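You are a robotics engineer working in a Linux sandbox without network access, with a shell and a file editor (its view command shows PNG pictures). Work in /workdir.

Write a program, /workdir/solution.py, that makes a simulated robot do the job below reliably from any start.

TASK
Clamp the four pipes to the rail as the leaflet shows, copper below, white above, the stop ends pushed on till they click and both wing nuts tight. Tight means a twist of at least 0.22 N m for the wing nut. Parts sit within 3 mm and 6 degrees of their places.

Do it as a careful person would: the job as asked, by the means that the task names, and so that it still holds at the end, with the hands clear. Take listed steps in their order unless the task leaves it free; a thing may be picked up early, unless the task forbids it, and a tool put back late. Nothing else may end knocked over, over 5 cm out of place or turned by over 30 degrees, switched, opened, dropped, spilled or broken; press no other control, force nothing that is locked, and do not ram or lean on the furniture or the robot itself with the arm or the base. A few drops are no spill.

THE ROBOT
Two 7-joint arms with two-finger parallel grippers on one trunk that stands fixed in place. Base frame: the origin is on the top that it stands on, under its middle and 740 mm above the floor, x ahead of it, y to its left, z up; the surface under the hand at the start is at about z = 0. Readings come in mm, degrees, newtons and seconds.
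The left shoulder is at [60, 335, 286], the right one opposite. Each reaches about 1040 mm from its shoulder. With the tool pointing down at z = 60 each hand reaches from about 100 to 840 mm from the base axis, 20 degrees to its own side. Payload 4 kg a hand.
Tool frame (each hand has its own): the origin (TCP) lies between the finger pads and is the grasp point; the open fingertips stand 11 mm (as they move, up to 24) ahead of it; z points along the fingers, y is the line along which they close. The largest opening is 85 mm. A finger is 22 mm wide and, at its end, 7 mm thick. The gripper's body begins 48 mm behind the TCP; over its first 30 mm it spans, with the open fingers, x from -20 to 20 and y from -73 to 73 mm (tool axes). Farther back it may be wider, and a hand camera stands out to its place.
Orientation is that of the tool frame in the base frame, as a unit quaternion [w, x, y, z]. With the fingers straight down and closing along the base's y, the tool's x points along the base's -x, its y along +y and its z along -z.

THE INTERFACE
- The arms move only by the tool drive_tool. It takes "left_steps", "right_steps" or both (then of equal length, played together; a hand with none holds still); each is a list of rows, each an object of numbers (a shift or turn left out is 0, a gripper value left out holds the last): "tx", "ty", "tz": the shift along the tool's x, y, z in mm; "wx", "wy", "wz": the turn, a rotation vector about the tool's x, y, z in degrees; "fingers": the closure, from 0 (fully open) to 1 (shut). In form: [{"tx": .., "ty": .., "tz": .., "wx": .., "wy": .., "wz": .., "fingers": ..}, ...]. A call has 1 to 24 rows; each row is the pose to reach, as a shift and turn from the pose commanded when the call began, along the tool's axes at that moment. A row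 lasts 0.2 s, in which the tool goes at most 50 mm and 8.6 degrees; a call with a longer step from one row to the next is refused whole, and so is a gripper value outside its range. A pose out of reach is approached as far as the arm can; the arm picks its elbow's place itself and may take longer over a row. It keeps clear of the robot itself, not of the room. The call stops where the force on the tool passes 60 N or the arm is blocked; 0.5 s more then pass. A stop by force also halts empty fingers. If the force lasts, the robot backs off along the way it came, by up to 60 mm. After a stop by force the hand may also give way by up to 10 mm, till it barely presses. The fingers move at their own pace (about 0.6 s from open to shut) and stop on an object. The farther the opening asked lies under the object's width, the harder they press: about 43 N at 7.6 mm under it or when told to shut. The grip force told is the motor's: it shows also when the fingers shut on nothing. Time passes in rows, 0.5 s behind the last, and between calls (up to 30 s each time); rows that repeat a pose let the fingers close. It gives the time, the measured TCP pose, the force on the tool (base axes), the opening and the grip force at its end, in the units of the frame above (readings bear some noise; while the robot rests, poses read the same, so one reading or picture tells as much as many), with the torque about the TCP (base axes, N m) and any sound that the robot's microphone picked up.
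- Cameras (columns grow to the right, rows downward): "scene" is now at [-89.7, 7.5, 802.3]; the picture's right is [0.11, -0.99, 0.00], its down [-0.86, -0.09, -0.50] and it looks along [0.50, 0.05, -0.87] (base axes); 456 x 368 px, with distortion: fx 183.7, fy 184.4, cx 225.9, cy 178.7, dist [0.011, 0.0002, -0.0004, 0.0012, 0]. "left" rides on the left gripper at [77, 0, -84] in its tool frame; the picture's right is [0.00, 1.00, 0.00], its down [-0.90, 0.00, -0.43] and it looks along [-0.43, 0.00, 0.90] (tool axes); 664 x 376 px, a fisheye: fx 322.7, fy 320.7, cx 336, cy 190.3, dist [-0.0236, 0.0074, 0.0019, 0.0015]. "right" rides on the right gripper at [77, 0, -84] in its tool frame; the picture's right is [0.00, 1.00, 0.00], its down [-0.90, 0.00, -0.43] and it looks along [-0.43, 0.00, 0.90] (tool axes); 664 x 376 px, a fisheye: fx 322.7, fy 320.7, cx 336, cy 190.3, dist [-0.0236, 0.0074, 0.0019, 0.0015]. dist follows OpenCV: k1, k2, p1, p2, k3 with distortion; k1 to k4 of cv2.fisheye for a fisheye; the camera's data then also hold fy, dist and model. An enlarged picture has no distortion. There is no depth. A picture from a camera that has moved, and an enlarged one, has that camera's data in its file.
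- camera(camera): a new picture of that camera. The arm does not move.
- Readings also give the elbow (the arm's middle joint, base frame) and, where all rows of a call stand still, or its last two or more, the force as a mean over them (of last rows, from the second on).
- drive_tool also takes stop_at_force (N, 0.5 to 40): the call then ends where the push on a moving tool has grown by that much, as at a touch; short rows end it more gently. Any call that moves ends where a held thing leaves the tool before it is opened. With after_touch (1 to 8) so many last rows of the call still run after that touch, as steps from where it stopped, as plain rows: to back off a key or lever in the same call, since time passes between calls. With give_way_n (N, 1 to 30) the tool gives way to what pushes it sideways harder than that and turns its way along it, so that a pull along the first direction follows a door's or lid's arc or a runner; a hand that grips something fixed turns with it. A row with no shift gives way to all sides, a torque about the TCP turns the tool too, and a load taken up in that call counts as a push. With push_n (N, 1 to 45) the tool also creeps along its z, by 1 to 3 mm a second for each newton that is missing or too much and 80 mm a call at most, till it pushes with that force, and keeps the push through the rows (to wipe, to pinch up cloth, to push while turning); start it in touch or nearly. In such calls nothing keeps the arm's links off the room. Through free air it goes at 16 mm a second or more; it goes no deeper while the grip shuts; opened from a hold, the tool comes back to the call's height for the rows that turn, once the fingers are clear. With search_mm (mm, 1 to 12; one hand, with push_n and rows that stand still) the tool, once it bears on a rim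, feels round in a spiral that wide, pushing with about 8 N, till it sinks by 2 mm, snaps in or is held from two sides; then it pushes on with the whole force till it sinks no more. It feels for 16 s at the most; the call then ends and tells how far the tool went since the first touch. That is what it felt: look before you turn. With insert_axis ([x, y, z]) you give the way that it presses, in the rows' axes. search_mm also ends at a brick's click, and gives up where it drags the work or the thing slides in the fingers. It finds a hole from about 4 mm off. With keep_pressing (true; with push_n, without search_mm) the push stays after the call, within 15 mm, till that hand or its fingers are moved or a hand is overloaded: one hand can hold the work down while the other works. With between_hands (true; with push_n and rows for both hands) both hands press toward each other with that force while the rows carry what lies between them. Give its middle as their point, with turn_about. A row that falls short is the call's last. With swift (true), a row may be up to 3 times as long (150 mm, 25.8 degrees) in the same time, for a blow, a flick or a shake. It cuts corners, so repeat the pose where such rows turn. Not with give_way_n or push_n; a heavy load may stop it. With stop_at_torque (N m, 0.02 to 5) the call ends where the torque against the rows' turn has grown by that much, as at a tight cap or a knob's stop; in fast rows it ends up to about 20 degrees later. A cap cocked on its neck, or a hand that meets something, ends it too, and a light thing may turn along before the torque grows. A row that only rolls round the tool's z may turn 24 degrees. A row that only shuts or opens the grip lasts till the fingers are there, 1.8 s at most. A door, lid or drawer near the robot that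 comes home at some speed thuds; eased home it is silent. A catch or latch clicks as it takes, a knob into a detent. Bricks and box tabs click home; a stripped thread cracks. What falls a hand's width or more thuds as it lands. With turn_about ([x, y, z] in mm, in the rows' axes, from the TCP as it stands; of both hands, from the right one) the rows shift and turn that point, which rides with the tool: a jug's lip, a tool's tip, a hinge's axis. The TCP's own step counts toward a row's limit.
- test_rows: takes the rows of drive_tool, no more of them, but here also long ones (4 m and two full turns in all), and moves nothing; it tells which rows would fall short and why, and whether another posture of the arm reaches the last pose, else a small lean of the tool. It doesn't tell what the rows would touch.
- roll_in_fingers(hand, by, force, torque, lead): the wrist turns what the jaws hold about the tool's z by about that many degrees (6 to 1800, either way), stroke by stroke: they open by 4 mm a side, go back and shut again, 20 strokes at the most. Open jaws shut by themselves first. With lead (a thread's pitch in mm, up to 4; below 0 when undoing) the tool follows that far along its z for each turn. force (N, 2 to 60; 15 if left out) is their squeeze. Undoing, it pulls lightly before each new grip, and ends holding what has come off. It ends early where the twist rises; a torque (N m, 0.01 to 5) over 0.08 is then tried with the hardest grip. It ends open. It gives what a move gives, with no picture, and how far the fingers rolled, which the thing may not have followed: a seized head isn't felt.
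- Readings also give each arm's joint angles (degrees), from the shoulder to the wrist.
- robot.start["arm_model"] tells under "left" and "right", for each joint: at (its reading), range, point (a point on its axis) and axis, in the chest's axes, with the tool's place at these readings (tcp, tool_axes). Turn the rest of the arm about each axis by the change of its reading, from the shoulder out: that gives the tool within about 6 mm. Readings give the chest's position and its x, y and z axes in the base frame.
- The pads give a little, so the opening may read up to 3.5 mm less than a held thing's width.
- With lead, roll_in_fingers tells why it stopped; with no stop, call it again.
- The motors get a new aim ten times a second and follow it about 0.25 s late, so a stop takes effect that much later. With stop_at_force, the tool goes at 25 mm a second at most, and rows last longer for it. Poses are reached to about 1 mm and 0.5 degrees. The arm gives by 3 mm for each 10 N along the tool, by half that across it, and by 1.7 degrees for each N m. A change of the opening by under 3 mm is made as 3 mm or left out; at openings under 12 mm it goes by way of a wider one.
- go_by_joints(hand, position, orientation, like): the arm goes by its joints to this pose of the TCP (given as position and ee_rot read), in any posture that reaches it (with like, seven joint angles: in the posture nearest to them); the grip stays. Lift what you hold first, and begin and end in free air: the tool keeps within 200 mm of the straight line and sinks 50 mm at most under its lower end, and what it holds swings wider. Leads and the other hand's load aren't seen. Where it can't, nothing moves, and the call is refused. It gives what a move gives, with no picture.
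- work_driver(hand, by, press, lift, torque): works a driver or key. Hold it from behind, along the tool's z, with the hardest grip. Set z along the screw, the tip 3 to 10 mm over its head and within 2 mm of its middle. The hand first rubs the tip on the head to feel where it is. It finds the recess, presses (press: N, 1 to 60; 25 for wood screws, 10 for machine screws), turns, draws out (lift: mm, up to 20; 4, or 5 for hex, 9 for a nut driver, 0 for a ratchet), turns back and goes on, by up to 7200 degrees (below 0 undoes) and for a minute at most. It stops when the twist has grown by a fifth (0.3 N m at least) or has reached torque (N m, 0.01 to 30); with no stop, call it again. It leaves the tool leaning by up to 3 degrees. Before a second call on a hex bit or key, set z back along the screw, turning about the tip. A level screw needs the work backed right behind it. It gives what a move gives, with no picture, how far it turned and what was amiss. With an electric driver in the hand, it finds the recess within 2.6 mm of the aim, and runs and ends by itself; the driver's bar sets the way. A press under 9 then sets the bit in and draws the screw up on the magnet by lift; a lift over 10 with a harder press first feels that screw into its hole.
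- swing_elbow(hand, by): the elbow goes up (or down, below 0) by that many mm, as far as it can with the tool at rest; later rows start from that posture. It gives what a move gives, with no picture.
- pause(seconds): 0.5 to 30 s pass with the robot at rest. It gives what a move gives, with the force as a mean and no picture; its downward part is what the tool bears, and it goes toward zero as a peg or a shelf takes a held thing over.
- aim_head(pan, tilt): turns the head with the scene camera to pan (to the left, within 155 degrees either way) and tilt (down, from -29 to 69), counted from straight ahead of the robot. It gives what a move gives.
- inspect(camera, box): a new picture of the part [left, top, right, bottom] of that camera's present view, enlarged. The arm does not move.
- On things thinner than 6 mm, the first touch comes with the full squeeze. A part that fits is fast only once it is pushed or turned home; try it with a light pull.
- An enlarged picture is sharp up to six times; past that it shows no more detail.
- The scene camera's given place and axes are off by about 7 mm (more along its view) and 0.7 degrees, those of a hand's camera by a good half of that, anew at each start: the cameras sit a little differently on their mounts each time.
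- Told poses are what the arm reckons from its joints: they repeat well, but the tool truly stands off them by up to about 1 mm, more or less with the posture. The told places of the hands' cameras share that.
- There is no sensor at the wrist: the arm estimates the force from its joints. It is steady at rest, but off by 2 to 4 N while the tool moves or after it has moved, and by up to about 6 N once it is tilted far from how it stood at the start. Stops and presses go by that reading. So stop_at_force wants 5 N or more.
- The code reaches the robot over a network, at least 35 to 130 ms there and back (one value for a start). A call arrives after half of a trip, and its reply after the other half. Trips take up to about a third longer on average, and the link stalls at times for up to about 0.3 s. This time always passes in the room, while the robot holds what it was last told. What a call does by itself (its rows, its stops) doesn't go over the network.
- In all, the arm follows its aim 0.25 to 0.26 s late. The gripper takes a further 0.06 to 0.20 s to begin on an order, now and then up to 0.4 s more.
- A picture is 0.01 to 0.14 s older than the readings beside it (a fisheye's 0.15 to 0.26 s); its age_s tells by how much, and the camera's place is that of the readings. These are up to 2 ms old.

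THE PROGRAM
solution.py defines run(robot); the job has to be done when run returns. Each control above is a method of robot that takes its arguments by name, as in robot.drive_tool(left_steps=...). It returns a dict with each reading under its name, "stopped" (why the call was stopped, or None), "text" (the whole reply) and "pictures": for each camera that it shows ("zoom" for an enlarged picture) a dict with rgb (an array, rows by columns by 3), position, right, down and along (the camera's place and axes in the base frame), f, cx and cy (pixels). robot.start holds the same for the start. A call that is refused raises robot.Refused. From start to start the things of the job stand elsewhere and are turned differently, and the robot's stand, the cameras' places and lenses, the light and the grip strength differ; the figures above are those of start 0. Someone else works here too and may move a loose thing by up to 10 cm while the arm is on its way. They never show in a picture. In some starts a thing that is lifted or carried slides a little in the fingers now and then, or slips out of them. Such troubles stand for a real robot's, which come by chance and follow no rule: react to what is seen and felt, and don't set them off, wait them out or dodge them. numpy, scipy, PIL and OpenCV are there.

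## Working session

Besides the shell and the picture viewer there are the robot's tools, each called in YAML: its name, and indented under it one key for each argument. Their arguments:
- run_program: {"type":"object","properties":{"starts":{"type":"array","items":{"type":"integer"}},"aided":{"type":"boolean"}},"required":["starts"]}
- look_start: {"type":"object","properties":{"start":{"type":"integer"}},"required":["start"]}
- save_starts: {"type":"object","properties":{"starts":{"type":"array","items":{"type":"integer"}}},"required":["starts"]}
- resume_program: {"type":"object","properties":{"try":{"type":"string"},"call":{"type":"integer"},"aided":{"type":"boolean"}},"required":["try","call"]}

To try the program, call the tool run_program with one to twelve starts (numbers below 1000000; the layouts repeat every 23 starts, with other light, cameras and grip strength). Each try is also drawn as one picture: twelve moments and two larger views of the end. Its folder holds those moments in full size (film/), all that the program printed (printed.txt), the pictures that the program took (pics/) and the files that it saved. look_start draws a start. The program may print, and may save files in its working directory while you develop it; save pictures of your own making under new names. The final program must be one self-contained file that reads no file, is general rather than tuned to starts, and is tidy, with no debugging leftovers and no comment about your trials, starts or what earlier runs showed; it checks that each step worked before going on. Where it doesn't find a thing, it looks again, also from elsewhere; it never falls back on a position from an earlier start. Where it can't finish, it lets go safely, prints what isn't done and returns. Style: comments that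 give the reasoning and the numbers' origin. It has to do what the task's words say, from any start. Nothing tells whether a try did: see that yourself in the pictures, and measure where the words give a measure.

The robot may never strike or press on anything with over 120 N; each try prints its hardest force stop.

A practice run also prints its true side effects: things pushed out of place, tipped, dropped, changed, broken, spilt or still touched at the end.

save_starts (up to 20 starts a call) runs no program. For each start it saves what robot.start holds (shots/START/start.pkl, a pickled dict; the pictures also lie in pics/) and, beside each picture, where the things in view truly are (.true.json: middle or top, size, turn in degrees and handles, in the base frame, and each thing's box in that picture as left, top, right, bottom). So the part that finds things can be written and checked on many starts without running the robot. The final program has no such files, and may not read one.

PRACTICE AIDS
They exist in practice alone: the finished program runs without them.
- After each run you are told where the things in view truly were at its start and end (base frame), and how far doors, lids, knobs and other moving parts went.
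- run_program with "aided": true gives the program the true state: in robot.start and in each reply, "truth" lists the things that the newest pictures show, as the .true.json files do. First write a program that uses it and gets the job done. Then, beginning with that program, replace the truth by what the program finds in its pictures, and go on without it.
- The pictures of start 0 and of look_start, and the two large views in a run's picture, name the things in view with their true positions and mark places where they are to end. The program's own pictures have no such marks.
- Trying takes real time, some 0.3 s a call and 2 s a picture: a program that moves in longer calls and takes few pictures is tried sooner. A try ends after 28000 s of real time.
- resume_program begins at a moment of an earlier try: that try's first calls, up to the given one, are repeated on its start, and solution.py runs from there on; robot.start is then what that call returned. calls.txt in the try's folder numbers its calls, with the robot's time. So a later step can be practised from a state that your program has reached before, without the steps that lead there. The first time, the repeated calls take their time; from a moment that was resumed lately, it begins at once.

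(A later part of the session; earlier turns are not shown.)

```bash
cd /workdir && ls && wc -l src/*.py
```

```text
__pycache__
build.sh
c0.npy
cal0R.pkl
dbg.sh
dev.py
e1.py
ev.py
explib.py
fault.py
joined.py
mk.sh
mont.py
nutfit.py
o.png
pics
revtest.py
rs.py
runs
scan.py
shots
show.sh
solution.py
src
src_034
src_038
st.py
start0
stray_dev.py
sub.py
t.py
t1.py
t2.py
t3.py
t4.py
truthlib.py
x_dbg.py
x_fault.py
x_log.py
x_res.py
x_survey.py
   109 src/a_head.py
   294 src/b_models.py
   172 src/c_vision.py
   181 src/d_maps.py
   109 src/d_stray.py
   323 src/e_arms.py
   123 src/f_table.py
   207 src/g_plans.py
   157 src/h_job.py
   547 src/i_steps.py
  2222 total
```

```bash
cd /workdir && cat src/i_steps.py
```

```text
    # ---- taking and leaving parts

    def candidates(self, kind):
        """The loose parts of a kind, after a search if none is known."""
        if not any(part.kind is kind and part.trust > SURE for part in self.table.loose):
            self.recover(kind)
        return [part for part in self.table.loose if part.kind is kind]

    def look_about(self, arm, point):
        """Bring the list of loose parts up to date round a point."""
        bearing = arm.bearing(point)
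        lookouts = [arm.lookout(point * (1, 1, 0), bearing + roll, pitch, 330)
                    for roll in range(60, 301, 60) for pitch in (-20, 0, 20)]
        with contextlib.suppress(OutOfReach):
            self.go_to_any(arm, lookouts)
        self.table.note(self.view(arm.look(), arm.fingers))

    def look_for_stray(self, kind, point):
        """Look from all round a point for a part that has fallen onto something."""
        arm, sightings = min(self.arms, key=lambda arm: gap(arm.aim, shift(*point))[0]), []
        point = np.r_[point[:2], 40]
        for roll in (60, 180, 300, 120, 240):
            with contextlib.suppress(OutOfReach):
                if len(sightings) < 3:
                    self.go_to_any(arm, [arm.lookout(point, arm.bearing(point) + roll, pitch, 320) for pitch in (0, 12)])
                    picture = arm.look_at(Body(Model([post(FALL, 0, 1)]), shift(*point)), 30)
                    sightings.append(Sighting(picture, kind, self.table.top, self.table.things() + [(arm.fingers, "dark")]))
                    keep_sighting(kind, point, picture, self.table.things() + [(arm.fingers, "dark")])
        part = find_stray(kind, sightings, point) if len(sightings) > 1 else None
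        if part:
            self.table.loose = [other for other in self.table.loose
                                if other.trust > SURE or not part.overlaps(other)] + [part]

    def recover(self, kind):
        """Search for as long as a part of this kind is missing: where it went astray, all over the
        table, and on the rail."""
        if self.table.missing([kind]) and kind in self.mishaps:
            self.look_for_stray(kind, self.mishaps[kind])
        self.search([FIRST_LOOKS] + MORE_LOOKS, [kind])
        if self.table.missing([kind]):
            self.look_for_stray(kind, self.table.rail[:3, 3])

    def examine(self, arm, part):
        """Measure a part from close by. If it isn't as expected, see what is there instead."""
        picture, screens = arm.look_at(part.body, 15), [arm.fingers] + ROBOT_BODIES
        fit = best_fit(picture, part.kind, [part.pose] + part.guesses, screens, 8)
        if fit.support < 0.75 and part.kind in SMALL:
            fit = best_fit(picture, part.kind, [fit.pose] + [pose(part.pose[:3, 3] * (1, 1, 0), Z * yaw) @ rest
                                                             for rest in part.kind.rests for yaw in (0, 30, 60)], screens, 15)
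        log("examine", part.kind.name, fit.support, twist(inverse(part.pose) @ fit.pose), fit=fit)
        if fit.support > 0.6:
            part.pose, part.trust, part.guesses = fit.pose, 1.0, []
            return True
        self.table.loose.remove(part)
        self.look_about(arm, part.pose[:3, 3])
        # If it seems from afar to be just there again, it doesn't lie flat, or it is something else.
        doubles = [other for other in self.table.loose if other.kind is part.kind and other.trust < 1
                   and gap(other.pose, part.pose)[0] < 12]
        self.table.loose = [other for other in self.table.loose if other not in doubles]
        if part.trust > SURE and self.table.missing([part.kind]):
            self.look_for_stray(part.kind, part.pose[:3, 3])
        return False

    def approach(self, plan):
        """Go to where the part is seen well: over the grasp, or for a pipe higher up and crosswise."""
        arm, place = plan.arm, plan.part.pose
        try:
            if plan.part.kind.model is PIPE_MODEL:
                self.go_to_any(arm, [arm.lookout(place[:3, 3], heading(place[:3, 0]) + turn, pitch, 250)
                                     for turn in (-90, 90) for pitch in (-15, 10)])
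            else:
                self.travel(arm, raised(plan.grasp, HOVER), then=[plan.grasp])
        except OutOfReach:
            self.planner.barred.append((arm, plan.grasp))
            return False
        return True

    def take(self, plan, goal, fitters):
        """Measure a plan's part, plan again, and pick it up. Returns the new plan if the part is ready to
        be fitted; one that had to be tipped or moved is set down again."""
        arm, part = plan.arm, plan.part
        if part.stray or self.approach(plan) and self.examine(arm, part):
            plan = self.planner.choose([part], goal, fitters)
            if plan and plan.arm is arm and self.pick(plan):
                if plan.placement is not None:
                    return plan
                self.set_down(arm, plan.last_pitch, goal, fitters)
        return None

    def fetch(self, kind, goal, fitters):
        """Take a part in a grasp that suits its place."""
        misses = 0
        for _ in range(14):
            plan = self.planner.choose(self.candidates(kind), goal, fitters)
            if plan is None:
                misses += 1
                if misses == 3:
                    raise Hopeless(f"no {kind.name} is in sight and within reach")
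                self.table.loose = [part for part in self.table.loose if part.kind is not kind]
                self.planner.barred = []
            elif plan := self.take(plan, goal, fitters):
                return plan
        raise Setback(f"no {kind.name} could be got ready")

    def clear_workspace(self):
        """Move away the loose parts that lie too near the rail, while they can still be got at."""
        for _ in range(8):
            for part in self.table.loose:
                goal = next((goal for kind, goal in STEPS[len(self.table.fitted):] if kind is part.kind), None)
                plan = goal is not None and self.planner.must_move(part, goal) and self.planner.choose([part], goal, ())
                if plan and (part.stray or len(self.table.fitted) >= 2):    # the lowest clamps are in nobody's way
                    log("clear", part.kind.name, (inverse(self.table.rail) @ part.pose)[:3, 3])
                    self.take(plan, goal, ())
                    break
            else:
                return

    def pick(self, plan):
        arm, part = plan.arm, plan.part
        log("pick", arm.side, part.kind.name, plan.cost, plan.grasp[:3, 3], np.array(yaw_and_pitch(plan.grasp)), plan.opening, plan.placement is not None)
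        self.handled, hover = part.kind, raised(plan.grasp, HOVER)
        try:
            self.travel(arm, hover, then=[plan.grasp, raised(plan.grasp, 70)], opening=plan.opening)
        except OutOfReach:
            self.planner.barred.append((arm, plan.grasp))
            return False
        arm.move([raised(plan.grasp, 55)])
        if is_shallow(plan):
            # The fingertips find what it lies on, and rise by a little more than the 1.3 mm
            # that they reach further as they close.
            short = arm.feel(raised(plan.grasp, -1.8), beyond=3, force=5)
            arm.move([at_height(arm.aim, arm.pose[2, 3] + 1.6)])
        else:
            short = arm.feel(plan.grasp, force=8)
        log("  short", short, arm.read("wrist_force"))
        self.table.loose.remove(part)
        self.planner.barred.append((arm, plan.grasp))   # if it fails, the next try is to differ
        if short > 2.5:
            raise Setback(f"the {arm.side} hand met something on its way to the {part.kind.name}")
        arm.close_on(plan.width)
        self.planner.barred.pop()
        arm.load, arm.pitch = Part(part.kind, plan.hold), yaw_and_pitch(plan.grasp)[1]
        arm.rise()
        return True

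    def check_load(self, arm):
        """Measure how the part sits in the hand. It can only slide and turn in the plane of the pads."""
        load = arm.load
        picture = arm.look_at(Body(load.kind.model, arm.pose @ load.pose), 15)
        tool = picture.told @ inverse(arm.mount)
        body, about = Body(load.kind.model, tool @ load.pose), tool @ shift(z=12)
        along = FIXED if body.model is PIPE_MODEL else 6    # a pipe's ends are out of sight
        # The search also goes a little sideways, by as much as the camera's calibration may be off.
        trials = grid(span(along, along / 4) if along > 1 else [0], span(1.6, 0.8), span(6, 1.5), [0], span(12, 3), [0])
        fits = [Fit(picture, *body, about, [along / 2, 1, 3, FIXED, 5, FIXED], [arm.fingers], choice)
                for choice in (None, trials)]
        fit = fits[int(fits[1].support > fits[0].support + 0.03)]
        log("in hand", load.kind.name, fit.support, fit.change, arm.opening, fit=fit)
        if fit.support < 0.4:
            raise Setback(f"the {load.kind.name} has shifted in the {arm.side} hand")
        change, sight = fit.change * (1, 0, 1, 0, 1, 0), unit((load.pose - arm.mount)[:3, 3] * (1, 0, 1))
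        # Only its size tells how far the part is from the camera, and that is good to about 2 percent.
        if abs(change[:3] @ sight) < 2.5:
            change[:3] -= sight * (change[:3] @ sight)
        load.pose = inverse(tool) @ fit.placed(change)

    def set_down(self, arm, pitch, goal=None, fitters=()):
        """Put the load on a free spot of the table."""
        for _ in range(4):
            plan = self.planner.parking(arm, pitch, goal, fitters)
            if plan is None:
                break
            log("set down", plan.cost, plan.part.pose[:3, 3], np.array(yaw_and_pitch(plan.grasp)))
            try:
                self.travel(arm, raised(plan.grasp, HOVER), then=[plan.grasp])
            except OutOfReach:
                self.planner.barred.append((arm, plan.grasp))
                continue
            try:
                self.check_load(arm)
                doubt = 8
            except Setback:
                doubt = 40
            target = plan.grasp @ plan.hold @ inverse(arm.load.pose)
            target = raised(target, max(-lowest(target, arm.width), 0))
            arm.move([raised(target, 50)])
            short = arm.feel(target, beyond=5, force=5)
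            log("  short", short, arm.read("wrist_force"))
            if short < doubt:
                self.table.loose.append(plan.part)
                arm.leave(plan.opening)
                return
            arm.move([raised(target, HOVER)])
            self.table.note(self.view(arm.look(), arm.fingers))
            self.planner.barred.append((arm, plan.grasp))
        raise Setback("there is no room to set a part down")

    # ---- fitting parts

    def bring(self, plan, place):
        """Carry the load to over its place, and return the tool's pose that puts it there."""
        arm = plan.arm
        target = place @ inverse(arm.load.pose)
        try:
            self.travel(arm, raised(target, self.under_studs(arm, place) + 22), then=[target])
        except OutOfReach:
            self.planner.barred.append((arm, target))
            raise
        self.check_load(arm)
        return place @ inverse(arm.load.pose)

    def under_studs(self, arm, place):
        """How far the load's bottom is below the studs' tips, once it is in its place."""
        return arm.rail[2, 3] + STUD_TOP - apply(place, arm.load.kind.model.points)[:, 2].min()

    def place_of(self, plan):
        """Where the load is to be, as the arm reckons it. A pipe or stop end keeps its roll."""
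        return plan.arm.rail @ plan.placement

    def seat(self, arm, target):
        """Lower the load till it bears, and leave it. That has to be at the right height, but for
        the few millimetres that it may have slid in the fingers."""
        short = arm.feel(target, beyond=4)
        log("  seat", short, arm.read("wrist_force"))
        if not -3.5 < short < 7.5:
            raise Setback(f"the {arm.load.kind.name} came to rest {short:.0f} mm off its height")
        arm.leave(room(target, arm.width, self.table.assembly(arm.rail), (12, 8))[1])

    def thread(self, plan):
        """Put a clamp or a cover over its stud. If it lands on the stud's tip, try round about."""
        arm, place = plan.arm, self.place_of(plan)
        self.bring(plan, place)
        height = self.under_studs(arm, place)
        for nudge in NUDGES:
            target = shift(*nudge) @ place @ inverse(arm.load.pose)
            arm.move([raised(target, height + 6)])
            short = arm.feel(raised(target, height - 6), slow=10)
            log("  entry", nudge, short, arm.read("wrist_force"))
            if short < 2:
                # Fingertips that reach past a cover meet the clamp below; it drops the rest of the way.
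                floor = arm.rail[2, 3] + STUD_TOP - height
                return self.seat(arm, raised(target, max(floor - lowest(target, arm.width), 0)))
            arm.move([raised(arm.aim, 8)])
            self.check_load(arm)
        raise Setback(f"the {arm.load.kind.name} doesn't go over the stud")

    def lay(self, plan):
        """Lay a pipe in its grooves. If it is tilted a little, they right it as it is let go."""
        target = self.bring(plan, self.place_of(plan))
        plan.arm.move([raised(target, 25)])
        self.seat(plan.arm, target)

    def regrip(self, arm, grasp, kind, alone=True, margin=10):
        """Grip a part that is on the rail."""
        width = kind.widths[1]
        self.travel(arm, raised(grasp, HOVER), then=[grasp], alone=alone, opening=width + margin)
        arm.move([raised(grasp, 40)])
        if arm.feel(grasp, force=8) > 2.5:
            raise Setback(f"the {arm.side} hand met something on its way to the {kind.name}")
        arm.close_on(width)

    def hold(self, pipe, alone):
        """Grip a pipe in the clamps. 30 mm off its middle and leaning by 8 degrees, the hand is
        clear of both the nearer stud and the hand at the stop end."""
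        grasp = self.holder.rail @ pipe.pose @ tool_pose((-30, 0, 0), 0, 8) @ shift(z=PIPE_RADIUS - 1.5 - tip(22))
        self.regrip(self.holder, grasp, pipe.kind, alone)

    def release(self, pipe, grasp):
        """Slide a held pipe along its grooves to its place, and let go."""
        self.holder.move([shift(*-pipe.pose[0, 3] * self.holder.rail[:3, 0]) @ grasp] * 2)
        pipe.pose[0, 3] = 0
        self.holder.leave(32)

    def pipe_for(self, goal):
        return next(part for part in self.table.fitted if part.kind.model is PIPE_MODEL
                    and np.allclose(part.pose[1:3, 3], goal[1:3, 3]))

    def push_on(self, plan):
        """Bring a stop end's mouth over its pipe, which the other hand holds, and push it home."""
        arm, pipe = plan.arm, self.pipe_for(plan.placement)
        # Its mouth begins 5 mm before the pipe's end, and it goes on by 22 mm.
        place = arm.rail @ shift(pipe.pose[0, 3] + 27) @ plan.placement
        self.bring(plan, place)
        self.hold(pipe, alone=False)
        for nudge in NUDGES:
            self.check_load(arm)
            start = shift(*arm.rail[:3, 1:3] @ nudge) @ place @ inverse(arm.load.pose)
            if gap(arm.aim, start)[0] > 40:
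                arm.move([raised(start, 40)])
                if arm.feel(start, force=8) > 2:
                    raise Setback("something is in the stop end's way")
            arm.move([start])
            short = arm.feel(shift(*-11 * arm.rail[:3, 0]) @ start, slow=11)
            log("  mouth", nudge, short, arm.read("wrist_force"))
            if short < 3:
                return self.push_home(pipe)
            arm.move([start])
        raise Setback("the stop end doesn't go over the pipe")

    def push_home(self, pipe):
        """Push till the click; push fits take up to 45 N. The arms give by about 5 mm and a degree
        for 10 N, so each step also makes up for what they have given."""
        arm, holder, way = self.pusher, self.holder, -self.pusher.rail[:3, 0]
        # A wrist joint bears 9 N m, or 30 N at the fingers. With the elbow aside, two of them share the load.
        arm.swing_elbow(-70)
        goals, grasp, arm.load = {hand: hand.pose for hand in self.arms}, holder.aim, None
        for _ in range(24):
            goals[arm] = shift(*way * (way @ (arm.pose - goals[arm])[:3, 3] + 4)) @ goals[arm]
            reply = self.drive_both({hand: blend(hand.pose, goal, 0.75) @ inverse(hand.pose) @ hand.aim
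                                     for hand, goal in goals.items()})
            push, clicked = -way @ arm.read("wrist_force"), "snap" in str(reply.get("heard"))
            log("  push", way @ (arm.pose - holder.pose)[:3, 3], push, way @ holder.read("wrist_force"), twist(inverse(goals[arm]) @ arm.pose), twist(inverse(goals[holder]) @ holder.pose), reply.get("heard"), reply["stopped"])
            if clicked or push > 50 or reply["stopped"] or arm.opening < 20:
                break
        self.drive_both({hand: hand.pose for hand in self.arms})
        arm.leave(38)
        self.release(pipe, grasp)
        if not clicked:
            raise Setback("the stop end didn't click")

    def drive_both(self, goals):
        reply = self.arms[0].call("drive_tool", **{f"{arm.side}_steps": [arm.row(goal)] * 2 for arm, goal in goals.items()})
        for arm, goal in goals.items():
            arm.aim = arm.pose if reply["stopped"] else goal
        return reply

    def turn(self, arm, axis, angle, lead=0.0, step=22.0, **options):
        """Turn the hand clockwise about an upright axis, following a thread. Returns the angle turned."""
        turned, about = 0.0, shift(*axis)
        for size in np.diff(np.linspace(0, angle, int(abs(angle) / min(170, 22 * step)) + 2)):
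            def after(part):
                return shift(z=-lead * part / 360) @ about @ spin(Z, -part) @ inverse(about) @ arm.aim

            rows = [arm.row(after(part)) for part in np.linspace(0, size, int(abs(size) / step) + 2)[1:]]
            reply = arm.call("drive_tool", **{f"{arm.side}_steps": rows + rows[-1:]}, **options)
            size -= wrap(heading(arm.pose[:3, 0]) - heading(after(size)[:3, 0])) if reply["stopped"] else 0
            arm.aim, turned = after(size), turned + size
            if reply["stopped"]:
                break
        arm.mind_load()
        return turned

    def screw_on(self, plan):
        """Start a wing nut on its stud, and then turn it down."""
        arm, place = plan.arm, self.place_of(plan)
        seated = self.bring(plan, place)[2, 3]
        meeting = seated + self.under_studs(arm, place)     # the hand's height as the nut meets the stud
        for nudge in NUDGES[:7]:
            axis = place[:2, 3] + nudge
            arm.move([shift(*(axis - (arm.aim @ arm.load.pose)[:2, 3])) @ at_height(arm.aim, meeting + 8)])
            self.turn(arm, axis, arm.roll - 330)
            short = arm.feel(at_height(arm.aim, meeting), slow=5, beyond=4, force=5)
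            arm.drive([at_height(arm.aim, arm.pose[2, 3] - 1.2)])
            log("  touch", nudge, short, arm.pose[2, 3], arm.read("wrist_force"))
            self.turn(arm, axis, 300, LEAD)
            # A nut that has taken the thread holds the hand back from rising.
            height = arm.pose[2, 3]
            arm.drive([at_height(arm.aim, height + 3)])
            log("  pull", height, arm.pose[2, 3], arm.read("wrist_force"), arm.read("moment"))
            if arm.pose[2, 3] < height + 1.3:
                arm.load = None
                arm.drive([at_height(arm.aim, height)])
                return self.tighten(arm, axis, seated + short + 0.5)    # the stud's tip enters by 0.5 mm
        raise Setback("the wing nut doesn't take the thread")

    def tighten(self, arm, axis, seated):
        """Turn a nut in strokes of half a turn till it is tight; the hand is then at the height `seated`."""
        idle = [0]      # what the twist reads while the nut runs free
        while arm.aim[2, 3] > seated - 2:
            if arm.roll < 168:
                arm.grip(56)    # the wings span 42 mm
                self.turn(arm, axis, -180)
                arm.close_on(NUT.widths[1])
            stroke, near = min(arm.roll - 12, 180), arm.aim[2, 3] < seated + 2
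            stroke -= self.turn(arm, axis, stroke, LEAD, 9 if near else 22, stop_at_torque=0.5)
            log("  stroke", stroke, arm.roll, arm.pose[2, 3] - seated, arm.aim[2, 3] - seated, arm.opening, arm.read("wrist_force"), arm.read("moment"))
            twists = [arm.read("moment")[2]]
            idle += twists if stroke < 1 and arm.aim[2, 3] > seated + 0.7 else []
            while stroke > 1:
                stroke -= self.turn(arm, axis, min(4, stroke), LEAD)
                twists.append(arm.read("moment")[2])
                log("    ", stroke, arm.read("moment"), np.mean(idle))
                if np.mean(twists[-2:]) - np.mean(idle) > TIGHT:
                    if arm.aim[2, 3] > seated + 2.5:
                        raise Setback("the wing nut is stuck above its seat")
                    return arm.leave(56)
        raise Setback("the wing nut doesn't get tight")

    # ---- checking and mending

    def review(self, kind, goal):
        """See how a part sits on the rail, measured in one picture with the rail itself, and add it to the
        fitted parts if it is there. From above, heights are hard to see; they are felt as a part is put on."""
        arm = self.nearest
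        self.go_to_any(arm, [arm.lookout(apply(arm.rail, (0, 0, 40)), heading(arm.rail[:3, 0]) + turn, pitch, 300)
                             for turn in (-90, 90) for pitch in (0, -15)])
        picture = arm.look_at(Body(RAIL.model, arm.rail), 60)
        rail = Fit(picture, RAIL.model, arm.rail, arm.rail, [1.5, 1.5, 0.5, FIXED, FIXED, 0.3],
                   self.table.assembly(arm.rail)[1:] + [arm.fingers, Body(kind.model, arm.rail @ goal)]).pose

        def measure(part):
            places, screens = [rail @ part.pose], self.table.assembly(rail, part) + [arm.fingers]
            if part.kind is NUT:    # it may stand at any height and turn of its thread
                places = [places[0] @ spin(Z, yaw) for yaw in range(0, 180, 15)]
                slack, trials = [0.7, 0.7, 6, FIXED, FIXED, 10], grid([0], [0], range(0, 9, 2), [0], [0], span(6, 3))
            elif part.kind.is_round:
                slack, trials = [15, 1, FIXED, FIXED, FIXED, 0.3], grid(span(30, 1), [0], [0], [0], [0], [0])
            else:
                slack, trials = [1, 1, 0.3, 0.3, 0.3, 10], grid([0], [0], [0], [0], [0], span(20, 2))
            fit = max((Fit(picture, part.kind.model, place, pose(place[:3, 3], rail[:3, :3]), slack, screens, trials)
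                       for place in places), key=lambda fit: fit.support)
            # The part below may have much the same outline, but not the same colour.
            colours = sort_colours(picture, picture.project(apply(fit.pose, part.kind.model.core))[None])
            log("review", part.kind.name, fit.support, colours[part.kind.colours[0]].mean(), fit.change, fit=fit)
            if fit.support < (0.3 if part.kind is NUT else 0.4) or colours[part.kind.colours[0]].mean() < 0.4:
                return False
            seen = inverse(rail) @ fit.pose
            part.pose = shift(seen[0, 3] - part.pose[0, 3]) @ part.pose if part.kind.is_round else seen
            return True

        part = Part(kind, goal)
        if measure(part):
            self.table.fitted.append(part)
        if kind is STOP_END:
            measure(self.pipe_for(goal))
        return part if part in self.table.fitted else None

    def in_place(self, part, goal):
        """Within half of what the task allows. A bare pipe is centred anyway after its stop end is on."""
        if part.kind.is_round:
            return abs(self.pipe_for(goal).pose[0, 3]) < (1.5 if part.kind is STOP_END else 5)
        return gap(part.pose, goal)[1] < 3

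    def straighten(self, part, goal):
        """Slide a pipe to the middle. A clamp or a cover turns on its stud as the fingers close on it."""
        if part.kind.is_round:
            self.hold(self.pipe_for(goal), alone=True)
            return self.release(self.pipe_for(goal), self.holder.aim)
        self.table.fitted.remove(part)
        arm = self.nearest
        self.regrip(arm, self.grasp_on_rail(arm, part.kind, goal), part.kind, margin=20)
        arm.leave(part.kind.widths[1] + 10)

    def grasp_on_rail(self, arm, kind, place):
        grasps = [(cost, raised(level(arm.rail @ place) @ relative, 1)) for cost, relative, suits in plain_grasps(kind) if suits]
        return min(grasps, key=lambda pair: pair[0] + self.planner.strain(arm, pair[1])
                   + room(pair[1], kind.widths[1], self.table.assembly(arm.rail), (12,))[0])[1]

    def fasten(self, part, goal):
        """Go on with a nut or a stop end that is on, but not yet fast."""
        self.table.fitted.remove(part)
        arm = self.nearest if part.kind is NUT else self.pusher
        grasp = self.grasp_on_rail(arm, part.kind, part.pose)
        if part.kind is NUT:
            self.regrip(arm, grasp, NUT, margin=38)
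            self.tighten(arm, (arm.rail @ goal)[:2, 3], grasp[2, 3] + goal[2, 3] - part.pose[2, 3])
        else:
            self.travel(arm, raised(grasp, HOVER), then=[grasp], opening=38)
            self.hold(self.pipe_for(goal), alone=False)
            self.regrip(arm, grasp, STOP_END, alone=False)
            self.push_home(self.pipe_for(goal))

    def let_go(self):
        """After a setback, free the hands and lift them. A load is set down on a free spot,
        or failing that on whatever is below it."""
        for arm in sorted(self.arms, key=lambda arm: arm.load is not None):
            with contextlib.suppress(Setback):
                if not arm.load:
                    arm.grip(min(max(arm.opening, arm.width) + 10, WIDE_OPEN))
                arm.drive([raised(arm.aim, np.clip(HOVER + 90 - arm.aim[2, 3], 0, HOVER + 20))])
                if arm.load:
                    self.set_down(arm, arm.pitch)
            with contextlib.suppress(Setback):
                if arm.load:
                    arm.feel(at_height(arm.aim, 20))
                    arm.leave(arm.width + 10)

    def regroup(self):
        """After a setback, see what has become of the place where it happened."""
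        arm = min(self.arms, key=lambda arm: arm.aim[2, 3])
        spot = self.mishaps[self.handled] = arm.aim[:3, 3]
        self.let_go()
        self.look_about(arm, spot)

    def fit(self, kind, goal):
        """Carry out one step, and go on trying till it is seen to be done."""
        part, fast = None, False
        for _ in range(10):
            try:
                if part is None:
                    fast = kind not in (STOP_END, NUT)
                    self.clear_workspace()
                    plan = self.fetch(kind, goal, [self.pusher] if kind is STOP_END else self.arms)
                    {STOP_END: self.push_on, NUT: self.screw_on, COPPER: self.lay, WHITE: self.lay}.get(kind, self.thread)(plan)
                elif fast:
                    self.straighten(part, goal)
                else:
                    self.fasten(part, goal)
                fast = True
                if kind is NUT:     # grey on a grey cover, it is better felt than seen
                    return self.table.fitted.append(Part(kind, goal))
            except Setback as setback:
                print(f"Setback: {setback}.")
                log("SETBACK", setback)
                self.regroup()
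            self.table.fitted = [other for other in self.table.fitted if other is not part]
            part = self.review(kind, goal)
            if part is None:
                self.recover(self.handled or kind)
            elif fast and self.in_place(part, goal):
                return
        raise Hopeless(f"the {kind.name} couldn't be fitted")

    @property
    def nearest(self):
        return min(self.arms, key=lambda arm: gap(arm.aim, self.table.rail)[0])

    @property
    def pusher(self):
        """The arm toward which the rail's arrow points."""
        return max(self.arms, key=lambda arm: arm.chain.shoulder @ self.table.rail[:3, 0])

    @property
    def holder(self):
        return self.other(self.pusher)


LEAD = 1.25     # of the studs' M8 thread
TIGHT = 0.46    # N m; the 0.22 that is asked, and 2.5 times the noise in a mean of two readings
# Where to try next if a part misses its stud or pipe; the holes leave about a millimetre of play.
NUDGES = [np.zeros(2)] + [radius * np.array([np.cos(angle), np.sin(angle)])
                          for radius, count in ((1.3, 6), (2.6, 12)) for angle in np.arange(count) * 2 * np.pi / count]


def run(robot):
    job, done = Job(robot), 0
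    try:
        job.survey()
        for kind, goal in STEPS:
            job.fit(kind, goal)
            done += 1
    except (Setback, Hopeless, robot.Refused) as reason:
        print(f"Giving up: {reason}. Not fitted: {', '.join(kind.name for kind, _ in STEPS[done:])}.")
        job.let_go()
    for arm in job.arms:
        with contextlib.suppress(Setback):
            job.park(arm)
```

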